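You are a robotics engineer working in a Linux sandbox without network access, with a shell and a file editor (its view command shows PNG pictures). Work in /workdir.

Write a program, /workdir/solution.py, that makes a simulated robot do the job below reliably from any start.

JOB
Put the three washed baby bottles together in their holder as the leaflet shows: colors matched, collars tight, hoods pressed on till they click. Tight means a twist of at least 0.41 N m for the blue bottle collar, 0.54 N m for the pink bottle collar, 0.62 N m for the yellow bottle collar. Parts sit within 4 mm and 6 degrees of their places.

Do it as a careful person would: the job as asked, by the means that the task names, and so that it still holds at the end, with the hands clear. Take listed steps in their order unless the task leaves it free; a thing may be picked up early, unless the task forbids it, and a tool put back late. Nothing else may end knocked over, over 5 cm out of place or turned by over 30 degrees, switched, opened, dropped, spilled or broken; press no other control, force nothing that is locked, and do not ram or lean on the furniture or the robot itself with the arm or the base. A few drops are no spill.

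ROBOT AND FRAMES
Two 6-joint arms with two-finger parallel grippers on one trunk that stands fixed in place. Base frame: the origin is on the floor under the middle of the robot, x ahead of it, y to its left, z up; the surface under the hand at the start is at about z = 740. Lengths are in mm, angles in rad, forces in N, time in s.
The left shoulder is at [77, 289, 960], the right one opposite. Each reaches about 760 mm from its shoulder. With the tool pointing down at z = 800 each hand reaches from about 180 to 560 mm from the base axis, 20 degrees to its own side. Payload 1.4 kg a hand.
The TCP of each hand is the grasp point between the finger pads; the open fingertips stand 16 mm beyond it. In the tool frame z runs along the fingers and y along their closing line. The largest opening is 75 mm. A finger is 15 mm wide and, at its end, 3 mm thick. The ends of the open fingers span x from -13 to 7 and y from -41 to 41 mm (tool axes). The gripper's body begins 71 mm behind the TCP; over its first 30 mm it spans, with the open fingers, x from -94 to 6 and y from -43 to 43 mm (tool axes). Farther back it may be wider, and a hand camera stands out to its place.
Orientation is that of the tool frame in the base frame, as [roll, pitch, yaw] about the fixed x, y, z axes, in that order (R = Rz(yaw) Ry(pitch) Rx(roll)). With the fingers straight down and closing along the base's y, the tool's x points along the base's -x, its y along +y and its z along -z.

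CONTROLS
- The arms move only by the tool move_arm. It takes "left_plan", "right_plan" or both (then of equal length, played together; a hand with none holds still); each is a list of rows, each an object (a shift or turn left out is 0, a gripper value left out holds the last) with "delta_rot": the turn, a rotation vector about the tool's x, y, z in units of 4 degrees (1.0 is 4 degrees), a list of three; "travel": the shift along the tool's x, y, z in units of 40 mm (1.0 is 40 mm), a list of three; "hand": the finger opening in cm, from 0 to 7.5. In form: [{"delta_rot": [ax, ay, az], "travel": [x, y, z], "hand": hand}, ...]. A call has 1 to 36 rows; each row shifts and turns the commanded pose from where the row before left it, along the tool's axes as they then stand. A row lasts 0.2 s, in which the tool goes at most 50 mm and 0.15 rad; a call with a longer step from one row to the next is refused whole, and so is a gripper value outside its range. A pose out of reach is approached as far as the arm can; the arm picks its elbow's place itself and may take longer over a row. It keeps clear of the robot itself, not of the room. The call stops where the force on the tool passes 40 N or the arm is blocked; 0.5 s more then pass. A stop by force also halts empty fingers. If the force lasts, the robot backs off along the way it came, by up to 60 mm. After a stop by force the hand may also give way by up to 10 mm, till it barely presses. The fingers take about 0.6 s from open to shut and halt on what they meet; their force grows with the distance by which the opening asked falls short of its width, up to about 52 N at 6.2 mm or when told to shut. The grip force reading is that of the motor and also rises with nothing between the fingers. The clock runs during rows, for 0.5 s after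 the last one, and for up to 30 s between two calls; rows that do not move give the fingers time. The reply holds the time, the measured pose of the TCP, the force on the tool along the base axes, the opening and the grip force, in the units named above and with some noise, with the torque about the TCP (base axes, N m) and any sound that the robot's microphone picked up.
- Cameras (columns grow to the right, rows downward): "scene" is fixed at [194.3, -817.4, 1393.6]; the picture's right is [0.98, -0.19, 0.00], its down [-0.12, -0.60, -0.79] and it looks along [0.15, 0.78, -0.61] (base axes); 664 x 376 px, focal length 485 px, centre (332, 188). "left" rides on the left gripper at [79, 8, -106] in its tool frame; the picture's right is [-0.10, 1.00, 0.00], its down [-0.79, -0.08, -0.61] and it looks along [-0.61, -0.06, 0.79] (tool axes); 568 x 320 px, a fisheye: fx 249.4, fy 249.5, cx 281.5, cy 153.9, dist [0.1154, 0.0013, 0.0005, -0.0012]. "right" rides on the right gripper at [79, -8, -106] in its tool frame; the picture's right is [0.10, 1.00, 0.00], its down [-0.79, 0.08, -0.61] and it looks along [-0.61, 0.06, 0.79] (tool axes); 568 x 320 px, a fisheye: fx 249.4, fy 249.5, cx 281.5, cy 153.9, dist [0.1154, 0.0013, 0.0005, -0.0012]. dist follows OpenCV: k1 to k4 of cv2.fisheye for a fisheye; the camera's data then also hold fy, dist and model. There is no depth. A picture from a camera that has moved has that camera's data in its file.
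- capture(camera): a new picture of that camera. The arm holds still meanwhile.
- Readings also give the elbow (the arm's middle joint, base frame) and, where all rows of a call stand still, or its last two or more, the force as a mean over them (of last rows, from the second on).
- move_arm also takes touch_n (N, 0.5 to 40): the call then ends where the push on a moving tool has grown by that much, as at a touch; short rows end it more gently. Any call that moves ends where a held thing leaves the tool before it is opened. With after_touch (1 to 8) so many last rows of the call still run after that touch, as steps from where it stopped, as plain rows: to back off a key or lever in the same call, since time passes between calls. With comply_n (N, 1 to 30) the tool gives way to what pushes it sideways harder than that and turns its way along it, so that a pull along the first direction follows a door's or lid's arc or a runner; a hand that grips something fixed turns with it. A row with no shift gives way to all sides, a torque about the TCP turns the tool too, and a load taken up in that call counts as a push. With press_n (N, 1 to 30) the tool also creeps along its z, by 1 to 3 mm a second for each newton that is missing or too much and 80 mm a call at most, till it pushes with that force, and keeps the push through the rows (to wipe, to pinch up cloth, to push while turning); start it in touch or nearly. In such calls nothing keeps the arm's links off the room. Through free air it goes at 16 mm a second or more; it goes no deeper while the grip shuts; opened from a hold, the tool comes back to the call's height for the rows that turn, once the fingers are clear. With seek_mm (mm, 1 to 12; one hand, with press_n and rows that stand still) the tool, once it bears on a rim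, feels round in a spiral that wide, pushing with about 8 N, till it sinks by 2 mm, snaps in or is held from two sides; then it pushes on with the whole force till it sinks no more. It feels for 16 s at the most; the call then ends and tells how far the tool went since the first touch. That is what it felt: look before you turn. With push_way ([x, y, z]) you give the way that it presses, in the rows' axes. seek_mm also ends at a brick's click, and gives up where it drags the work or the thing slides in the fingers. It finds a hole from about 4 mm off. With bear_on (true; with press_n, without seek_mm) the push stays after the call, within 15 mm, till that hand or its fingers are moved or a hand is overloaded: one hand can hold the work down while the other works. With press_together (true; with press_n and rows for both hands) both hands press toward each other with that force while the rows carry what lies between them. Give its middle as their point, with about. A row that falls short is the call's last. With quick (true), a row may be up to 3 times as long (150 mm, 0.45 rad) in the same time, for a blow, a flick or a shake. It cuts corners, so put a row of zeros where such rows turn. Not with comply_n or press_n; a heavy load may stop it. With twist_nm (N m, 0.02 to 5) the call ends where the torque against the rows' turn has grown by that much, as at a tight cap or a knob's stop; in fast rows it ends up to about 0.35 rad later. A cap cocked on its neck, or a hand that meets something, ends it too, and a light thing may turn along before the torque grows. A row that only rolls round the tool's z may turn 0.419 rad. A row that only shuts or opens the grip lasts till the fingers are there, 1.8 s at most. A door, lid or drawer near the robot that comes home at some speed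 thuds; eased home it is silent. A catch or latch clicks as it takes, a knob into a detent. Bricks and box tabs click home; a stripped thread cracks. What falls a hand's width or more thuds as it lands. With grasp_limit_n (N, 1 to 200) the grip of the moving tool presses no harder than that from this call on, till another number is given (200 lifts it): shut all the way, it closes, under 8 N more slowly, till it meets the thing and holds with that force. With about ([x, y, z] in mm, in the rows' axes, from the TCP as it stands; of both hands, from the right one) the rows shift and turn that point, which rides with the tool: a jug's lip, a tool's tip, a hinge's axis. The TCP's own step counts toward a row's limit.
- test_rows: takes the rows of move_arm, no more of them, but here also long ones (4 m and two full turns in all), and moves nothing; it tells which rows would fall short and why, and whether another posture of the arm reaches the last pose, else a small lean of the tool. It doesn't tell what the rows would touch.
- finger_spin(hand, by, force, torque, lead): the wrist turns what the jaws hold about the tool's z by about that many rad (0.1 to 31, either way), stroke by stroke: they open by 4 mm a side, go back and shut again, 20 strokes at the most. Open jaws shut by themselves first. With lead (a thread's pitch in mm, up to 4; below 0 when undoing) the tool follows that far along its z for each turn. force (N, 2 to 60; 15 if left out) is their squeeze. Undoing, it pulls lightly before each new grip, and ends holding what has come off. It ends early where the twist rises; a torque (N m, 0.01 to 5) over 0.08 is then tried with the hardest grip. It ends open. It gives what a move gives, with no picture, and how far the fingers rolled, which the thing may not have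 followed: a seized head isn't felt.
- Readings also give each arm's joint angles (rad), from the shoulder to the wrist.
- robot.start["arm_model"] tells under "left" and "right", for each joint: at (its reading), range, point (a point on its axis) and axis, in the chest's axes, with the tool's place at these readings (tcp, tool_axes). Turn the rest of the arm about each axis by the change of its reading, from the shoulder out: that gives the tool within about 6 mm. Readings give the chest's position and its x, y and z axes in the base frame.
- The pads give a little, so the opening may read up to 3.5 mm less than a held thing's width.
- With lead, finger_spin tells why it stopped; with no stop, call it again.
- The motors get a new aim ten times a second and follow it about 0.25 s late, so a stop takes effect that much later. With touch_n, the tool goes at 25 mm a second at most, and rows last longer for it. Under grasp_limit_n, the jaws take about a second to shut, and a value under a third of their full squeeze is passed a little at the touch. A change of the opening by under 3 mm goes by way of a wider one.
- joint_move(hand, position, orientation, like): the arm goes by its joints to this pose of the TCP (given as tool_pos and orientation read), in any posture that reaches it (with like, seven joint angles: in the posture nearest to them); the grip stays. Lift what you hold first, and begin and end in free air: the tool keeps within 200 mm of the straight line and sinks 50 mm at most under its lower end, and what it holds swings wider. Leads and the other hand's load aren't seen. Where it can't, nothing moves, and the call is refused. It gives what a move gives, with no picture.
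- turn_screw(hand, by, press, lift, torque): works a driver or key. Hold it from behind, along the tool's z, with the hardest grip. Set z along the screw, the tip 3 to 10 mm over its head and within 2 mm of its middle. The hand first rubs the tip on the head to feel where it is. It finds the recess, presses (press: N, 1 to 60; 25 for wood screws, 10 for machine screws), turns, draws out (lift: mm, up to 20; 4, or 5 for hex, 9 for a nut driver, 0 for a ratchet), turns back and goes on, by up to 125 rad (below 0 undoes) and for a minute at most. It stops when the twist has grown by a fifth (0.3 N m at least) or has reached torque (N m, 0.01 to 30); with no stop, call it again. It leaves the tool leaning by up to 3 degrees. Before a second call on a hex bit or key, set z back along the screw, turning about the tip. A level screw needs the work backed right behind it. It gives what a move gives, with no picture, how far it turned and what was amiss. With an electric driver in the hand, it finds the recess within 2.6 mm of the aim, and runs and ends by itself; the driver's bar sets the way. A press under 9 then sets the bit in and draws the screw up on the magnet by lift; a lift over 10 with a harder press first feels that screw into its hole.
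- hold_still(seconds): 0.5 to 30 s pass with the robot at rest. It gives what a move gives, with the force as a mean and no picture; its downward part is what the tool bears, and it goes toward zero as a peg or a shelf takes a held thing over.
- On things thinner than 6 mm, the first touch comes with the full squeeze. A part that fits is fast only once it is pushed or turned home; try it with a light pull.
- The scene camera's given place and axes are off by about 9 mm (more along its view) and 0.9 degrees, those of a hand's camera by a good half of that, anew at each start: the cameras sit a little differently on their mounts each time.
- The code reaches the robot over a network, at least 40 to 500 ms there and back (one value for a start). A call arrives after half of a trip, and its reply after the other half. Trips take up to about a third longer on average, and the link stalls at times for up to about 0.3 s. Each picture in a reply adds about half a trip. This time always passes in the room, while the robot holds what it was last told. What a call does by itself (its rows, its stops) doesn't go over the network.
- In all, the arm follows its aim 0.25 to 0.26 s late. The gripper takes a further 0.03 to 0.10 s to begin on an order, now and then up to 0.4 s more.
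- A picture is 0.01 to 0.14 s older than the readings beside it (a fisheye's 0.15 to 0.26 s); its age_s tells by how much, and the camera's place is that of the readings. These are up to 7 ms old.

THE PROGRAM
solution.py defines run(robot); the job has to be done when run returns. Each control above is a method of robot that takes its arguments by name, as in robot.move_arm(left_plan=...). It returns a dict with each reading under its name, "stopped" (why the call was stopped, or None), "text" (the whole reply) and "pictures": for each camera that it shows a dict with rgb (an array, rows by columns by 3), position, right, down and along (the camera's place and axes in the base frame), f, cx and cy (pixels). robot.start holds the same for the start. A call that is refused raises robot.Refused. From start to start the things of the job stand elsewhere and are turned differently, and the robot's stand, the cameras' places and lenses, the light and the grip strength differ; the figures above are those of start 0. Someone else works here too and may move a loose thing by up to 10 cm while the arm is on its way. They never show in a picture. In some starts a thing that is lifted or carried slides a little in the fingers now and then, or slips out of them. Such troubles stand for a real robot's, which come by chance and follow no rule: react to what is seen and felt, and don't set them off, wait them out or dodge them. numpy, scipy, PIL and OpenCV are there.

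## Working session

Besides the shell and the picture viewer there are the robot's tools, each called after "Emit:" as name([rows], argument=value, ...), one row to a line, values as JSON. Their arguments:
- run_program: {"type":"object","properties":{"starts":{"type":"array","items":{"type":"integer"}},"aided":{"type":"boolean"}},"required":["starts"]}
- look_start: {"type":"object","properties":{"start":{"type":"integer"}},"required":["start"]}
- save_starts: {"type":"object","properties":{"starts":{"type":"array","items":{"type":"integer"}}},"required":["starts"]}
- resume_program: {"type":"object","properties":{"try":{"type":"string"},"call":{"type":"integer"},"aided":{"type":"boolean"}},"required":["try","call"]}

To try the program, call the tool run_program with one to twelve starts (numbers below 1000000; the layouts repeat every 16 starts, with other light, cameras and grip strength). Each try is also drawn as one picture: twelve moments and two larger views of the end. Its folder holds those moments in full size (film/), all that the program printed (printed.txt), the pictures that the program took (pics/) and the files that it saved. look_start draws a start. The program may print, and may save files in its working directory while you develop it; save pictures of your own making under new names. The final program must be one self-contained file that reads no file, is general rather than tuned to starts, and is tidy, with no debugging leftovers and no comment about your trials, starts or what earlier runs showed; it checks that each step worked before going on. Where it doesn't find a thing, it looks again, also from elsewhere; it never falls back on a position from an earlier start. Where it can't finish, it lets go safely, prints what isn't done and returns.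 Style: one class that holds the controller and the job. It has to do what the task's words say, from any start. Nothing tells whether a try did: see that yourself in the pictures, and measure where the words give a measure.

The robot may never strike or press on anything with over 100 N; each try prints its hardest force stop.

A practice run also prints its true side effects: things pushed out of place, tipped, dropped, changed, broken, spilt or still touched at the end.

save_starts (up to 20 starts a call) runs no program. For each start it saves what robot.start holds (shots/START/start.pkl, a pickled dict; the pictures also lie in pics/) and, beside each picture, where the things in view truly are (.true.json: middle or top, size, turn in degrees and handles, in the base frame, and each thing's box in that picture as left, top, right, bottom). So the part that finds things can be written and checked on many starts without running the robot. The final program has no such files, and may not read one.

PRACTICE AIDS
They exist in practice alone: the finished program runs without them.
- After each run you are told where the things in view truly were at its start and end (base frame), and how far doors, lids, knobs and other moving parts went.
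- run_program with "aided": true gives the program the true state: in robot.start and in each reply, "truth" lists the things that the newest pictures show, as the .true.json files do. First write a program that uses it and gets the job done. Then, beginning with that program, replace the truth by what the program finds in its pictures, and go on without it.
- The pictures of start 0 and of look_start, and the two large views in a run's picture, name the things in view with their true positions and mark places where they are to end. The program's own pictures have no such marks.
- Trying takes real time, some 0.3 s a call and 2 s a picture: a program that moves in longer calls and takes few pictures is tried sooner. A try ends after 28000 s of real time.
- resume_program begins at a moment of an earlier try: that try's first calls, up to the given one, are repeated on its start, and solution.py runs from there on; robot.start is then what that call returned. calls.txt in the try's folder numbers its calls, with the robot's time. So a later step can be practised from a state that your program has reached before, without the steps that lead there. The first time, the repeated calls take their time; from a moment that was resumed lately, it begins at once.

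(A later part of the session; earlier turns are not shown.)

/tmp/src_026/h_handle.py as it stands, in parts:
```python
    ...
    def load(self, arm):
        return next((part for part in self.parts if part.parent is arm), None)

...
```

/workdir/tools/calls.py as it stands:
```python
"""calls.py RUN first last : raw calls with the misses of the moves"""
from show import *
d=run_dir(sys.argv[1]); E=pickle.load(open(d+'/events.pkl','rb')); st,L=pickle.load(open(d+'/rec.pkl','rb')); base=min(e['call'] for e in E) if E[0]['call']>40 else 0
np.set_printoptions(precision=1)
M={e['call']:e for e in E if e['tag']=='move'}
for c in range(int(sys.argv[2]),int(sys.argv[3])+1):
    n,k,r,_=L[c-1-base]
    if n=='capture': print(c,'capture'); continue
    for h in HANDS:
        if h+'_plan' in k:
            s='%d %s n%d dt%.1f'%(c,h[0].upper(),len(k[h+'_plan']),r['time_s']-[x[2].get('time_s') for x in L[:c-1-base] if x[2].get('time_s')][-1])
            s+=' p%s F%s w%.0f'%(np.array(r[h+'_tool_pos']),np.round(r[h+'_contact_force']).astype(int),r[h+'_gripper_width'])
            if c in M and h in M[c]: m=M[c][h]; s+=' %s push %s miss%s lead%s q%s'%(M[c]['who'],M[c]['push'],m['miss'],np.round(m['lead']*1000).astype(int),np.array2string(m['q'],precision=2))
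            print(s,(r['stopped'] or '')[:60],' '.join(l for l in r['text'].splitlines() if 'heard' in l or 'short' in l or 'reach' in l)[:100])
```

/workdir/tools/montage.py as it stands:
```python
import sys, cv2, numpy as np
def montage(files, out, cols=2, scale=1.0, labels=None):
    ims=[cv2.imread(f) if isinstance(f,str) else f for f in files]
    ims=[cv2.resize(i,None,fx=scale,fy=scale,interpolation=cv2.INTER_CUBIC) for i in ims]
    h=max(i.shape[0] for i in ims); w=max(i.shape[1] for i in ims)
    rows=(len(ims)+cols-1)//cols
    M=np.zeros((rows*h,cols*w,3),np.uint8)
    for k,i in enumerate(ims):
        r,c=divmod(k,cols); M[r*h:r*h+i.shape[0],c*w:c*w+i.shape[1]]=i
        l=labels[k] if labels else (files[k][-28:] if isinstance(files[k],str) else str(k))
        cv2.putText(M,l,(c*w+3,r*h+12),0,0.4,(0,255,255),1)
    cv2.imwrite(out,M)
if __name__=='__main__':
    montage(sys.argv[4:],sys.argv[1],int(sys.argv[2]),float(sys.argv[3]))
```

```bash
cd /workdir; export PYTHONWARNINGS=ignore; python tools/calls.py 026_16 254 302 | grep -v capture | cut -c1-175; python tools/show.py 026_16 236 300 | cut -c1-190; python tools/show.py 026_16 -w 301,303,309,312
```

```text
254 R n7 dt2.0 p[508.3 -87.6 887.8] F[ 3  2 11] w26 insert push 4 miss[ 1.1  0.5 -1.9] lead[ -6  29   1  27 -19  18] q[0.43 0.57 1.51 0.5  1.55 0.02]  
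256 R n3 dt1.9 p[509.  -86.3 888. ] F[-5 -2  7] w26 insert push None miss[ 2.7  1.4 -1.2] lead[ -9  19 -11  28 -21  17] q[0.43 0.63 1.39 0.62 1.55 0.02]  
258 R n3 dt2.0 p[509.  -86.2 888.3] F[-5 -3  6] w26 settle push None miss[ 1.4  0.7 -0.7] lead[ -9  12  -6  17 -23  16] q[0.44 0.65 1.36 0.66 1.55 0.02]  
259 R n3 dt1.2 p[508.7 -86.4 889.4] F[2 1 5] w26 settle push None miss[ 0.9  0.8 -0.1] lead[ -8 -15  16  14 -20  14] q[0.43 0.65 1.36 0.67 1.55 0.03]  
260 R n3 dt1.2 p[507.6 -88.4 889.1] F[-1 -1  4] w26 settle push None miss[-0.7 -0.3 -0.3] lead[-10 -20  23   5 -22  14] q[0.43 0.64 1.36 0.68 1.55 0.03]  
261 R n5 dt1.6 p[512.3 -86.4 888.2] F[ 1  0 10] w26 insert push 0 miss[4.5 2.  8.5] lead[ -9  31  17  16 -22  13] q[0.43 0.63 1.4  0.6  1.55 0.03]  
262 R n7 dt1.9 p[509.  -87.3 880.2] F[0 1 1] w26 insert push 4 miss[-3.1 -1.2 -7.9] lead[0 0 0 0 0 0] q[0.43 0.63 1.43 0.58 1.55 0.03] stopped in row 7 (right hand): the force
263 R n5 dt1.7 p[504.9 -89.3 897. ] F[-1  0 -2] w26 get_clear push None miss[-4.3 -2.  -9. ] lead[  0 -16 -16   6  -1  -1] q[0.43 0.62 1.38 0.67 1.55 0.03]  
264 R n8 dt2.3 p[508.5 -87.2 911.3] F[-6 -3 -1] w26 travel push None miss[0.9 0.4 4.6] lead[ -2  18 -12   6  -2  -5] q[0.43 0.62 1.32 0.72 1.55 0.02]  
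266 R n6 dt2.6 p[506.1 -88.6 890.3] F[4 2 3] w26 insert push None miss[ 5.2  2.4 -0. ] lead[-1 -1 19 -4 -1 -6] q[0.43 0.61 1.42 0.62 1.55 0.02]  
268 R n3 dt2.0 p[503.9 -87.6 889.8] F[-5 -4  0] w26 settle push None miss[-2.4 -1.1  0.6] lead[  3  13 -13   5  -1  -5] q[0.44 0.63 1.38 0.66 1.55 0.02]  
269 R n3 dt1.2 p[506.7 -86.2 890. ] F[-6 -3 -1] w26 settle push None miss[0.4 0.3 0.8] lead[  3  13 -10   4  -1  -5] q[0.44 0.64 1.37 0.66 1.55 0.02]  
270 R n5 dt1.6 p[510.7 -84.4 889.5] F[2 0 7] w26 insert push 0 miss[4.9 2.2 9.5] lead[ 3 26 23 -5 -1 -4] q[0.44 0.63 1.39 0.62 1.55 0.02]  
271 R n7 dt2.0 p[510.8 -83.8 888. ] F[1 0 9] w26 insert push 4 miss[ 0.1  0.6 -1.5] lead[ 2 26 16  5 -2 -5] q[0.44 0.63 1.4  0.61 1.55 0.02]  
273 R n3 dt2.0 p[512.5 -86.6 888.8] F[-9 -4  2] w26 insert push None miss[2.  0.4 0.2] lead[-3 17 -4  8 -2  0] q[0.43 0.67 1.3  0.7  1.55 0.01]  
275 R n3 dt2.0 p[508.1 -85.5 889.1] F[-7 -3  2] w26 settle push None miss[-1.8 -0.6  0.4] lead[ 4 19 -8  4 -1 -1] q[0.44 0.68 1.3  0.73 1.55 0.01]  
276 R n3 dt1.2 p[511.4 -83.6 889.2] F[-5 -3  3] w26 settle push None miss[1.5 1.  0.4] lead[  3  13   3 -10  -2   0] q[0.44 0.68 1.29 0.72 1.55 0.01]  
277 R n3 dt1.1 p[512.3 -86.5 890.1] F[4 2 3] w26 settle push None miss[1.5 0.4 0.4] lead[-3 -7  7 -1 -4  0] q[0.43 0.67 1.3  0.71 1.55 0.01]  
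278 R n5 dt1.6 p[513.9 -82.4 889. ] F[5 2 7] w26 insert push 0 miss[4.7 2.6 9.5] lead[ 3 23 20 -3 -1  1] q[0.44 0.67 1.32 0.67 1.55 0.01]  
279 R n7 dt2.0 p[513.3 -81.7 887.6] F[-4 -1  8] w26 insert push 4 miss[-0.5  0.6 -1.4] lead[ 1 28  5 13 -3 -3] q[0.44 0.66 1.34 0.66 1.55 0.02]  
281 R n3 dt1.9 p[515.1 -84.2 888.1] F[-5 -2  4] w26 insert push None miss[ 2.4  1.  -0.3] lead[ -3  21 -11  21  -1  -1] q[0.43 0.69 1.27 0.72 1.55 0.01]  
283 R n3 dt2.0 p[512.8 -83.4 888.7] F[-4 -3  4] w26 settle push None miss[ 0.1 -0.6  0.2] lead[  3  21 -10  15   0  -2] q[0.44 0.7  1.25 0.75 1.56 0.01]  
284 R n5 dt1.6 p[515.1 -82.2 885.9] F[3 1 9] w26 insert push 0 miss[3.3 1.  7.7] lead[  4  26  28 -17  -1  -2] q[0.44 0.7  1.27 0.72 1.56 0.01]  
285 R n7 dt1.9 p[511.5 -82.8 877.4] F[ 3  1 10] w26 insert push 4 miss[-3.4 -0.8 -8. ] lead[ 2 20  9 -8  1 -1] q[0.44 0.71 1.29 0.71 1.56 0.01]  
287 R n4 dt2.3 p[510.9 -83.6 878.2] F[3 2 3] w50  
288 R n6 dt1.8 p[507.1 -85.2 916.7] F[-3 -2 -2] w50 withdraw push None miss[-4.  -1.6 -5.6] lead[  0 -25  -2  -8  -2   0] q[0.44 0.7  1.14 0.9  1.56 0.01]  
290 R n29 dt7.2 p[ 355.4 -396.1  810.8] F[0 0 3] w50 travel push None miss[-8.3 -4.4  0.2] lead[ 12  16   1 -15  -5  14] q[-0.27  0.27  2.23  0.46  1.88  1.07]  
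292 R n9 dt2.6 p[ 358.4 -391.2  758.8] F[-1  0  5] w50 reach_for push None miss[-5.7 -1.1 -3.4] lead[ 14  12   0  -7 -14  20] q[-0.26  0.43  2.28  0.24  1.87  1.08]  
294 R n4 dt1.6 p[ 363.2 -389.3  761.9] F[-1  0 -2] w50 settle push None miss[-1.8  0.4 -0.6] lead[  8 -11 -10   4 -18  15] q[-0.25  0.42  2.27  0.25  1.87  1.08]  
295 R n3 dt1.2 p[ 366.4 -390.3  763.5] F[-2  0 -2] w50 settle push None miss[ 1.5 -0.5  1. ] lead[  9 -12  -4  -1 -18  14] q[-0.25  0.43  2.26  0.26  1.87  1.08]  
296 R n3 dt1.1 p[ 362.4 -389.5  761.2] F[ 3 -1 -2] w50 settle push None miss[-2.1  0.4 -1.1] lead[ 10 -15   4  -7 -18  15] q[-0.25  0.42  2.27  0.25  1.87  1.08]  
297 R n1 dt1.0 p[ 362.9 -388.5  762.7] F[ 2 -1  0] w26  
299 R n5 dt1.8 p[ 359.7 -387.9  780.5] F[ 0 -1 -3] w26 pick_up push None miss[-3.6  1.  -2.4] lead[ 10 -11 -15  10 -12  13] q[-0.25  0.36  2.27  0.33  1.86  1.08]  
300 R n26 dt6.0 p[ 487.2 -184.2  902.6] F[-6 -2  0] w26 travel push None miss[ 0.1  2.2 -0.8] lead[  5   0  -4  -1 -11  -6] q[0.25 0.5  1.51 0.75 1.55 0.02]  
302 R n6 dt2.7 p[ 501.1 -179.3  885.7] F[ 1 -1  5] w26 insert push None miss[ 0.3 -1.1 -0.5] lead[  6   6  16 -12   0   5] q[0.26 0.57 1.47 0.72 1.56 0.02]  
  236 pick_up R | nipple 1.19 z853.4 t0.9 err(1.2 0.4 -0.6) t0 o: 
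237 fit_on right amber nipple pink bottle 0.43
  239 insert R | nipple 1.11 z867.8 t1.2 err(2.9 1.4 -1.2) t2 | bottle 1.34 z746.1 t0.6 err(0.7 -0.9 0.1) t0 || est(-5.6 -8.2 121.7) true(-8.0 -10.0 123.0) o: bo1.3 ve1.4 ve1.4 bo1.2 ni1.0 c
  241 insert R | nipple 1.16 z863.3 t1.1 err(2.3 1.7 -0.7) t0 o: bo1.3 bo1.3 ve1.4 ve1.3 bo1.3 ni0.9 cu0.8 cu0.9
  247 insert R | nipple 1.19 z860.5 t1.6 err(1.4 1.6 -3.5) t1 o: bo1.3 bo1.3 ve1.4 ve1.3 ve1.2 bo1.1 ni0.9 cu0.8 cu1.1
  249 insert R | nipple 1.15 z861.5 t1.0 err(0.5 0.5 -2.5) t2 o: bo1.3 bo1.2 ve1.3 ve1.5 bo1.2 ni1.0 cu0.8 cu0.9
  255 insert R | nipple 1.18 z860.9 t2.2 err(0.3 1.0 -3.1) t2 o: bo1.2 bo1.3 ve1.5 ve1.2 ve1.2 bo1.2 ni0.9 cu0.7 cu1.1
  257 insert R | nipple 1.14 z862.5 t1.3 err(-0.1 1.4 -1.5) t2 o: bo1.3 bo1.3 ve1.5 ve1.4 ve1.3 bo1.2 ni1.0 cu0.8 cu1.0
262 Trying again: the right hand was stopped: stopped in row 7 (right hand): the force on the tool passed its limit at 40 N (the readings are from after the stop); the commanded pose is now 
262 get_clear 
263 fit_on right amber nipple pink bottle 0.44
  265 insert R | nipple 1.19 z885.0 t2.0 err(0.7 1.5 -1.0) t3 | bottle 1.35 z746.7 t1.9 err(-1.4 -0.9 0.7) t0 || est(11.7 5.0 138.3) true(8.0 2.0 140.0) o: bo1.3 ve1.4 ve1.3 bo1.3 ni0.9 cu0.
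  267 insert R | nipple 1.15 z863.7 t1.1 err(0.4 1.3 -1.3) t2 o: bo1.2 bo1.3 ve1.3 ve1.3 bo1.2 ni1.0 cu0.7 cu1.0
  272 insert R | nipple 1.17 z862.1 t0.4 err(-0.0 0.8 -2.9) t1 o: bo1.3 bo1.3 ve1.6 ve1.3 ve1.2 bo1.2 ni1.0 cu0.8 cu1.0
  274 insert R | nipple 1.14 z864.0 t3.1 err(0.3 0.2 -0.0) t4 o: bo1.2 bo1.3 ve1.6 ve1.4 ve1.2 ni1.0 cu0.8 cu1.0
  280 insert R | nipple 1.17 z862.1 t1.7 err(0.3 0.6 -1.9) t2 o: bo1.3 bo1.3 ve1.4 ve1.3 ni1.0 cu0.8 cu1.0
  282 insert R | nipple 1.14 z863.3 t3.4 err(-0.6 0.4 -0.7) t4 o: bo1.3 bo1.2 ve1.6 ve1.4 ve1.4 ni1.0 cu0.8 cu1.0
  286 insert R | nipple 1.03 z853.5 t4.2 err(0.4 0.6 -0.5) t5 o: bo1.3 bo1.2 ve1.6 ve1.3 ve1.6 bo1.3 ni0.9 cu0.7 cu1.0
  289 withdraw R | nipple 0.93 z854.3 t3.8 err(0.5 -0.6 0.3) t0 o: bo0.8 ve1.2 cu1.0
289 fetch amber nipple yellow bottle right 0.35 take -1.34 give 0.25 ease 0.61
  291 reach_for R | nipple 0.79 z740.2 t0.0 err(0.4 -1.0 0.2) t0 o: 
  293 reach_for R | nipple 0.67 z740.2 t0.0 err(0.4 -1.0 0.2) t0 o: 
  298 pick_up R | nipple 0.62 z740.4 t0.1 err(0.1 -0.7 -0.6) t0 o: 
299 fit_on right amber nipple yellow bottle 0.25
```

View /workdir/view/a.png

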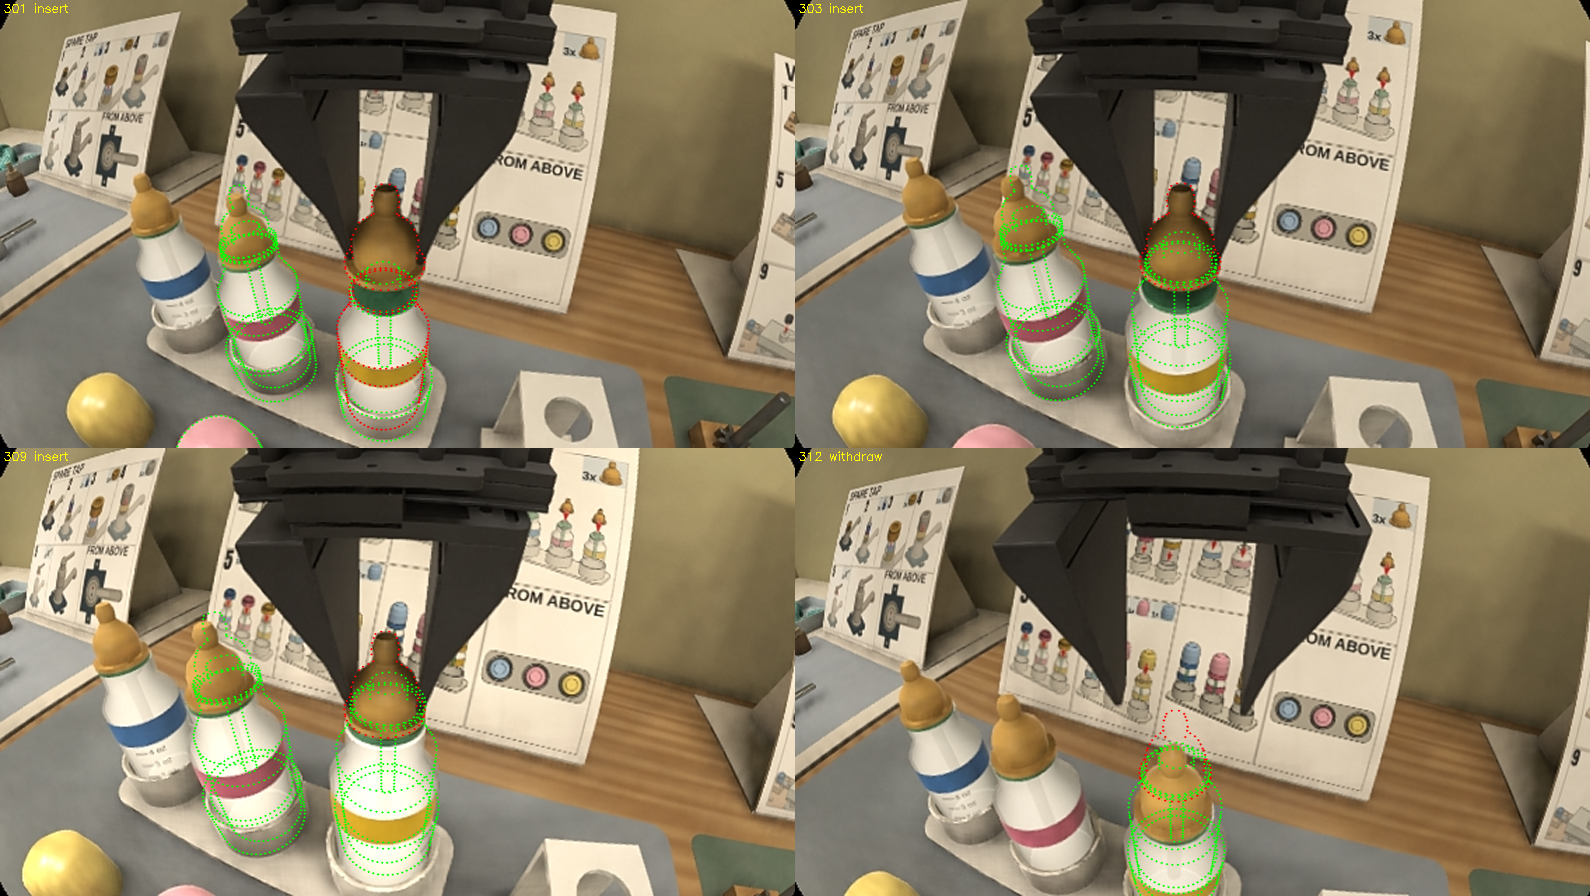

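```bash
cd /workdir; export PYTHONWARNINGS=ignore; python tools/show.py 026_22 376 400 | cut -c1-150; python tools/calls.py 026_22 386 398| cut -c1-150;  python tools/show.py 026_22 -p 388,390,396,399,401,407
```

```text
377 fetch amber nipple yellow bottle left 0.94 take -0.16 give -0.26 ease -0.01
  379 reach_for L | nipple 0.85 z739.6 t0.1 err(-1.6 -0.1 -0.4) t0 o: 
  381 reach_for L | nipple 0.91 z739.6 t0.1 err(-1.5 -0.1 -0.4) t0 o: 
385 Trying again: the fingers closed to 32 mm on the nipple.
385 get_clear 
387 fetch amber nipple yellow bottle left 0.94 take -0.17 give -0.26 ease -0.01
  389 reach_for L | nipple 0.80 z739.6 t0.1 err(-5.1 -0.1 -0.4) t0 o: 
  391 reach_for L | nipple 0.73 z739.6 t0.1 err(-4.9 -0.1 -0.4) t0 o: 
  396 pick_up L | nipple 0.94 z741.8 t0.1 err(-4.4 1.1 0.8) t1 o: 
397 fit_on left amber nipple yellow bottle -0.26
  399 insert L | nipple 1.09 z871.9 t1.8 err(-4.7 1.7 1.9) t1 | bottle 1.17 z746.3 t0.5 err(0.7 0.7 0.3) t0 || est(-2.0 -3.1 125.6) true(3.0 -4.0 124.
386 L n4 dt1.7 p[743.5 187.3 759.8] F[ 5 -1  0] w50  
387 L n8 dt2.2 p[741.5 188.4 799.5] F[ 4  0 -4] w50 get_clear push None miss[-2.2  0.3 -9.9] lead[ -2 -18 -10  10  -1  -1] q[0.16 1.3  0.72 0.17 1.58 
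388 L n9 dt3.9 p[743.  185.1 810.3] F[-8  2  1] w50 travel push None miss[-1.7  0.1 -2. ] lead[  4   8  -8 -18   2   0] q[0.17 1.29 0.71 0.18 1.58 0.0
389 capture
390 L n8 dt2.5 p[748.1 183.4 773.2] F[-5  2  2] w50 reach_for push None miss[ 2.8 -1.8  9.1] lead[  2  18 -10 -11   5  -1] q[0.17 1.38 0.71 0.07 1.58 
391 capture
392 L n5 dt1.9 p[743.8 188.5 760.4] F[-9  2  3] w50 settle push None miss[-2.  -0.4 -2.8] lead[ -4  17 -24  14   6   0] q[0.16 1.39 0.72 0.07 1.58 0.0
393 L n3 dt1.2 p[744.7 188.7 762.2] F[-10   1   2] w50 settle push None miss[-1.2 -0.3 -1.2] lead[ -5  17 -19   9   5   0] q[0.16 1.39 0.7  0.08 1.58 
394 L n3 dt1.2 p[747.1 188.9 764.2] F[-4  0  2] w50 settle push None miss[ 1.2 -0.1  0.7] lead[-6 13 -8 -9  2  0] q[0.16 1.4  0.69 0.08 1.59 0.05]  
395 L n1 dt1.6 p[748.6 189.  765.2] F[ 3 -2  2] w26  
396 capture
397 L n5 dt1.9 p[744.3 190.1 771. ] F[11 -1 -3] w26 pick_up push None miss[ -4.5   1.2 -14.7] lead[ -5 -21   2   9   1   0] q[0.16 1.37 0.71 0.11 1.59
398 L n23 dt5.4 p[612.2 -51.3 898.3] F[ 7 -6  0] w26 travel push None miss[-2.4 -1.7 -7.9] lead[  0 -28  27 -30   8   3] q[0.62 0.99 0.94 0.29 1.87 0.
```

View /workdir/view/a.png

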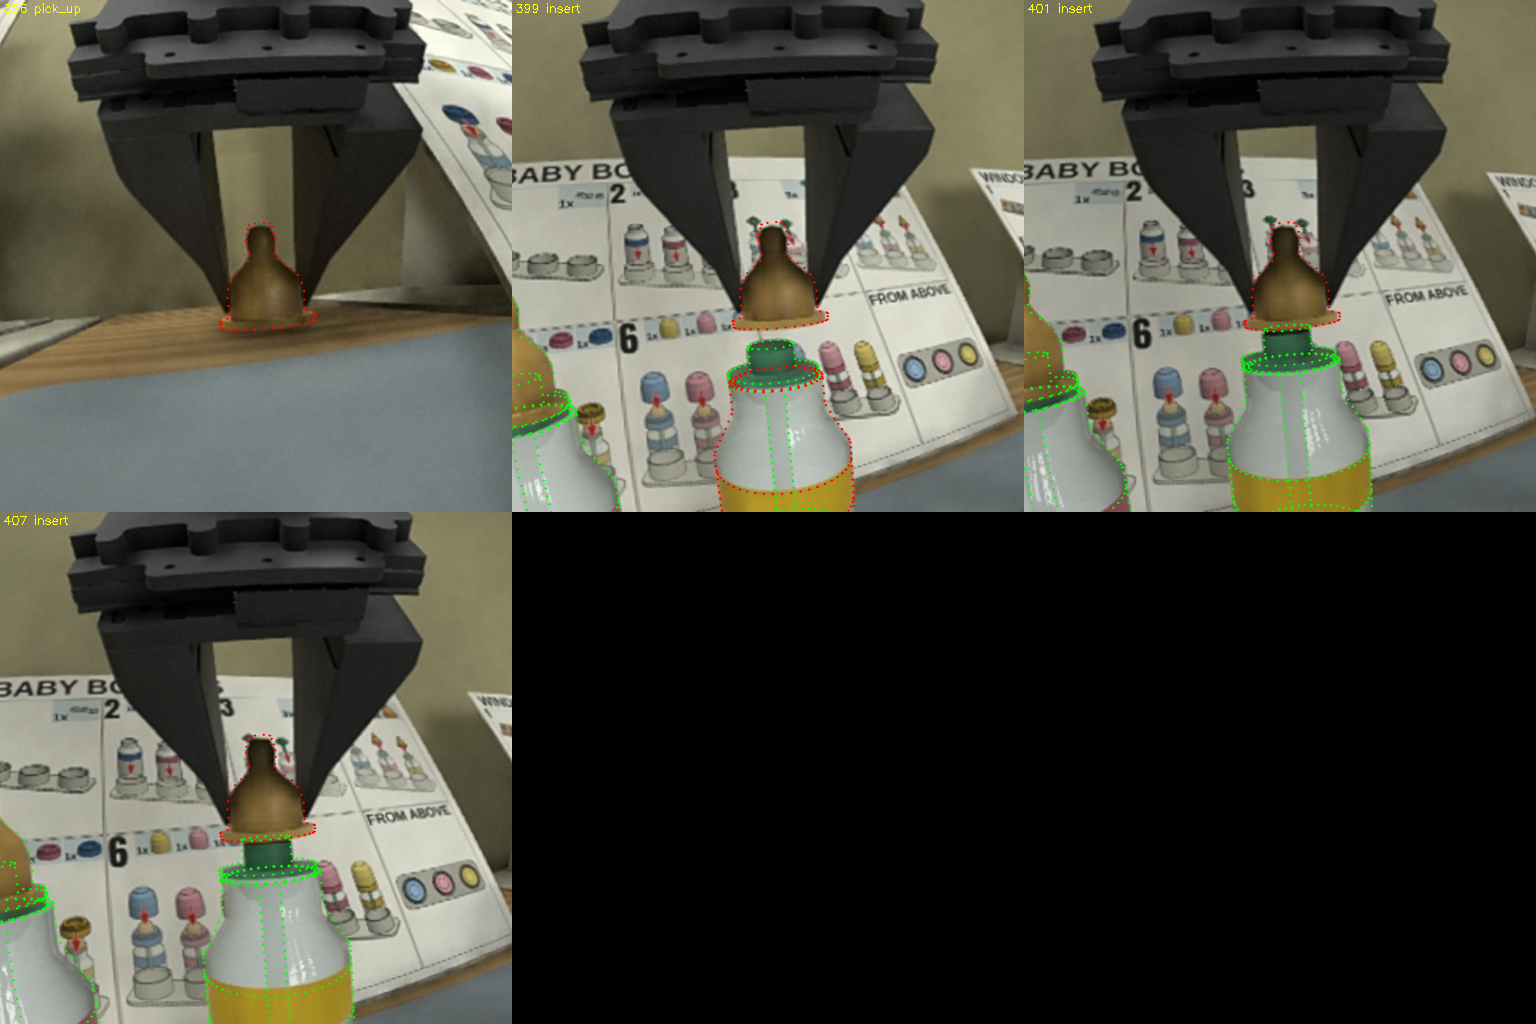

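```bash
cd /workdir; export PYTHONWARNINGS=ignore; python tools/calls.py 026_16 196 212| cut -c1-170; python tools/show.py 026_16 194 220 | cut -c1-150; cat tools/calls.py; cat tools/ed.py tools/build.py; python - <<'E'
import pickle,numpy as np
st,L=pickle.load(open('runs/026_start16/rec.pkl','rb'))
print(st['arm_model']['right']['range'])
print([k for k in L[205][2]]); print([k for k in L[206][2]])
print(L[205][1])
E
```

```text
196 R n9 dt3.2 p[595.3 -26.  807. ] F[3 0 0] w50 travel push None miss[ 0.7  2.8 -9.7] lead[ -2 -18  22  -7  -8  22] q[ 0.34  1.17  0.82  0.64  0.9  -0.86]  
197 capture
198 R n8 dt2.5 p[590.8 -30.9 765.7] F[1 0 2] w50 reach_for push None miss[-6.9 -3.1 -1.4] lead[ -5  33 -76  16 -12  22] q[ 0.34  1.2   0.94  0.49  0.9  -0.85]  
199 capture
200 R n4 dt1.5 p[589.1 -31.2 762.5] F[-9 -3  4] w50 settle push None miss[-9.3 -3.3 -4.7] lead[ -5  37 -60  25 -10  23] q[ 0.34  1.21  0.92  0.52  0.9  -0.86]  
201 R n5 dt1.6 p[589.5 -30.4 762.9] F[-1 -2  6] w50 settle push None miss[-8.7 -3.  -4.2] lead[ -6  21 -22  -5  -9  22] q[ 0.34  1.24  0.86  0.57  0.9  -0.86]  
202 R n5 dt1.5 p[597.8 -29.3 765.4] F[-6  0  3] w50 settle push None miss[-0.6 -0.7 -2.1] lead[ -3  18 -26  -5  -2  19] q[ 0.34  1.24  0.85  0.53  0.89 -0.85]  
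203 R n1 dt1.2 p[603.1 -28.7 767. ] F[2 0 4] w26  
204 capture
205 R n5 dt1.8 p[605.5 -28.2 783.2] F[-5 -2  0] w26 pick_up push None miss[ 1.8  0.3 -5.2] lead[ -2 -26   8   1  -3  24] q[ 0.33  1.24  0.79  0.58  0.89 -0.86]  
206 R n26 dt1.7 p[613.7 -27.5 889.9] F[-6 -3  1] w26 travel push None miss[118.7  67.2 -16. ] lead[ 110 -982 1663 -989  651  895] q[ 0.33  1.29  0.27  1.03  0.9  -0.86]  
207 capture
208 R n36 dt1.6 p[613.  -25.5 890.7] F[1 0 0] w26  right hand out of reach, approached as far as the arm can: row 1 (row 1: the arm is stretched; short
209 R n19 dt4.4 p[496.7 -98.2 896.9] F[4 2 0] w26 insert push None miss[ 1.4 -7.8  7.2] lead[  39  -20   52 -119   56   50] q[ 0.4   0.36  1.9   0.08  1.47 -0.04]  
210 capture
211 R n5 dt2.3 p[ 491.7 -104.5  892.5] F[5 1 1] w26 settle push None miss[ -3.7 -12.4   3.2] lead[ 28  -7  33 -67  39  35] q[ 0.4   0.35  1.94  0.07  1.5  -0.02]  
212 R n5 dt1.6 p[494.5 -99.3 892.7] F[5 2 2] w26 settle push None miss[-0.5 -7.1  4. ] lead[ 20  21  14 -24  26  24] q[ 0.41  0.35  1.97 -0.    1.52 -0.  ]  
195 fetch amber nipple pink bottle right 0.78 take 1.37 give 0.45 ease 0.71
  197 reach_for R | nipple 1.02 z740.1 t0.0 err(0.7 -1.2 0.1) t0 o: bo1.1 cu1.0
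  199 reach_for R | nipple 0.98 z740.1 t0.0 err(1.0 -1.4 0.1) t0 o: 
  204 pick_up R | nipple 0.86 z740.8 t1.1 err(-0.3 -0.9 0.8) t3 o: 
205 fit_on right amber nipple pink bottle 0.44
  207 insert R | nipple 1.15 z863.5 t2.5 err(18.2 4.4 27.5) t1 | bottle -- z745.5 t0.3 err(0.1 1.8 -0.5) t0 || est(114.9 69.4 117.9) true(97.0 67.0 90
  210 insert R | nipple 1.07 z869.8 t1.9 err(-2.6 -0.8 1.8) t2 o: bo1.2 bo1.0 ve1.1 ve1.2 ve1.3 bo1.0 ni1.0 cu0.8
  216 insert R | nipple 1.05 z854.1 t0.4 err(-2.5 -2.7 0.1) t1 o: bo1.0 bo0.9 ve0.6 ve0.4 ve0.4 bo0.2 ni0.2 cu0.7
  219 withdraw R | nipple 1.14 z852.8 t0.3 err(1.8 1.1 -1.2) t0 o: bo0.8 ve1.1
219 Trying again: the amber nipple does not sit right.
219 get_clear 
"""calls.py RUN first last : raw calls with the misses of the moves"""
from show import *
d=run_dir(sys.argv[1]); E=pickle.load(open(d+'/events.pkl','rb')); st,L=pickle.load(open(d+'/rec.pkl','rb')); base=min(e['call'] for e in E) if E[0]['call']>40 else 0
np.set_printoptions(precision=1)
M={e['call']:e for e in E if e['tag']=='move'}
for c in range(int(sys.argv[2]),int(sys.argv[3])+1):
    n,k,r,_=L[c-1-base]
    if n=='capture': print(c,'capture'); continue
    for h in HANDS:
        if h+'_plan' in k:
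            s='%d %s n%d dt%.1f'%(c,h[0].upper(),len(k[h+'_plan']),r['time_s']-[x[2].get('time_s') for x in L[:c-1-base] if x[2].get('time_s')][-1])
            s+=' p%s F%s w%.0f'%(np.array(r[h+'_tool_pos']),np.round(r[h+'_contact_force']).astype(int),r[h+'_gripper_width'])
            if c in M and h in M[c]: m=M[c][h]; s+=' %s push %s miss%s lead%s q%s'%(M[c]['who'],M[c]['push'],m['miss'],np.round(m['lead']*1000).astype(int),np.array2string(m['q'],precision=2))
            print(s,(r['stopped'] or '')[:60],' '.join(l for l in r['text'].splitlines() if 'heard' in l or 'short' in l or 'reach' in l)[:100])
def sub(f,a,b,n=1):
    f=f if '/' in f else '/workdir/src/'+f
    s=open(f).read(); assert a in s,(f,a); open(f,'w').write(s.replace(a,b) if n==0 else s.replace(a,b,n))
def cut(f,a,b,new):
    f=f if '/' in f else '/workdir/src/'+f
    s=open(f).read(); i=s.index(a); j=s.index(b,i) if b else len(s); open(f,'w').write(s[:i]+new+s[j:])
import re,os
D='/workdir/src/'
def build():
    s=open(D+'a_head.py').read()
    for tag,f in(('#CONSTANTS\n','a_const.py'),('#HELPERS\n','a_help.py')):
        s=s.replace(tag,open(D+f).read() if os.path.exists(D+f) else '')
    s=s.rstrip('\n')+'\n\n\n'+open(D+'a_init.py').read()
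    for f in sorted(os.listdir(D)):
        if re.match(r'[b-z]_.*\.py$',f): s+=open(D+f).read()
    s=s.rstrip('\n')+'\n\n\ndef run(robot):\n    BottleAssembler(robot).run()\n'
    open(D+'main.py','w').write(s); return s
if __name__=='__main__': print(len(build().split('\n')),'lines')
[[-2.58309, 3.01942], [-1.53589, 2.05949], [0.0, 0.0], [0.03491, 3.05433], [-1.53589, 1.53589], [0.03491, 3.10669], [-2.05949, 2.05949]]
['stopped', 'text', 'time_s', 'left_tool_pos', 'left_orientation', 'left_contact_force', 'left_moment', 'left_gripper_width', 'left_finger_force', 'left_joint angles', 'left_elbow', 'right_tool_pos', 'right_orientation', 'right_contact_force', 'right_moment', 'right_gripper_width', 'right_finger_force', 'right_joint angles', 'right_elbow', 'right hand out of reach, approached as far as the arm can', "right joints allow a turn about the tool's z of", 'chest position', 'chest axes', 'truth', 'pictures']
['stopped', 'text', 'taken', 'truth', 'pictures']
{'right_plan': [{'travel': [-3.0594363013193e-15, 2.050718949293361e-16, -8.337953123571288e-16], 'delta_rot': [1.7911769867769713e-15, 5.198631382609943e-16, 7.023179006382434e-16]}, {'travel': [-0.4230049704370532, -0.09552081121600378, -0.3075457392996688], 'delta_rot': [0.07211095581810144, -0.06575021803231755, -0.07876154820127462]}, {'travel': [-0.7060644495920011, -0.09199681637882526, -0.638582025824651], 'delta_rot': [0.02590539765572376, 0.006111666130078607, 0.0317695280163808]}, {'travel': [-0.7252623673743686, -0.07796522403493018, -0.6199240086394825], 'delta_rot': [0.004536992538775345, 0.004888828288778443, 0.013294937727432444]}, {'travel': [-0.15759058637858386, -0.015913999842438995, -0.13099868004018078], 'delta_rot': [-0.0008809623133944623, 0.0008032547000230015, 0.0009622110111125861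]}, {'travel': [-0.15970957692314852, -0.016704944069672427, -0.13227846288407302], 'delta_rot': [0.0002436518009801003, -0.00022215984876037612, -0.00026612312719500724]}, {'travel': [0.13422857488448456, 0.0029544935880330228, 0.025987357958195643], 'delta_rot': [0.25048449928670935, 0.10951512396961412, 0.0701139361353139]}, {'travel': [-0.08974571842178808, 0.14081130075925036, 0.0758758145449153], 'delta_rot': [0.05835985646497459, -0.014146203739229497, 0.07563989711990021]}, {'travel': [0.007610207393345882, 0.021381186638445522, -0.025546961339474088], 'delta_rot': [0.1868730144809845, -0.005615796935952563, 0.18870251731869697]}, {'travel': [0.0076434551748379665, 0.020325827489483556, -0.025444839374037305], 'delta_rot': [0.18690849351451724, -0.005686845855678436, 0.18884763580694705]}, {'travel': [0.00772834876427861, 0.019400302770339516, -0.025370711871224822], 'delta_rot': [0.1869399972609747, -0.005759546523965093, 0.18899265022211512]}, {'travel': [0.05932697711217463, 0.12250116773755919, -0.12492942928089353], 'delta_rot': [0.4671403097814048, -0.01306907471076903, 0.4735175076531451]}, {'travel': [0.061935317772558826, 0.11337931849981386, -0.1265536158709857], 'delta_rot': [0.4672683528925659, -0.013496959564340764, 0.47436367511315986]}, {'travel': [0.12875170589123885, 0.20986517910474176, -0.25429450510633417], 'delta_rot': [0.9346117210121614, -0.02836924096604415, 0.9513049630592997]}, {'travel': [0.1402007904507913, 0.18055803146554106, -0.26039531153896667], 'delta_rot': [0.9342718530854252, -0.0299175588797869, 0.9547543380537115]}, {'travel': [0.15078784423746772, 0.15180550168172174, -0.26518775095035724], 'delta_rot': [0.9334878807130407, -0.031024383666316827, 0.9581816661488894]}, {'travel': [0.16016969571098974, 0.12305484272957705, -0.2684132977600607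], 'delta_rot': [0.932392427186328, -0.031552858210744994, 0.9615301331074858]}, {'travel': [-0.0819939649816828, 0.07700233206981938, -0.43372051735059136], 'delta_rot': [0.9313042947162943, -0.03165629477996138, 0.9645316134829506]}, {'travel': [0.17499779808785004, 0.0656519171641283, -0.26908131215537656], 'delta_rot': [0.9298820818426421, -0.030604675280173462, 0.9676925601721338]}, {'travel': [0.18011078689554358, 0.0368068885711319, -0.2670934050258953], 'delta_rot': [0.9287741276269929, -0.02907855974573618, 0.9703439888947685]}, {'travel': [0.14139634554421648, 0.008774643058343924, -0.2899940926882379], 'delta_rot': [0.9279927381918017, -0.02698308153972209, 0.9725446409784629]}, {'travel': [0.0, 0.0, 0.0], 'delta_rot': [0.0, 0.0, 0.0]}, {'travel': [0.0, 0.0, 0.0], 'delta_rot': [0.0, 0.0, 0.0]}, {'travel': [0.0, 0.0, 0.0], 'delta_rot': [0.0, 0.0, 0.0]}, {'travel': [0.0, 0.0, 0.0], 'delta_rot': [0.0, 0.0, 0.0]}, {'travel': [0.0, 0.0, 0.0], 'delta_rot': [0.0, 0.0, 0.0]}]}
```

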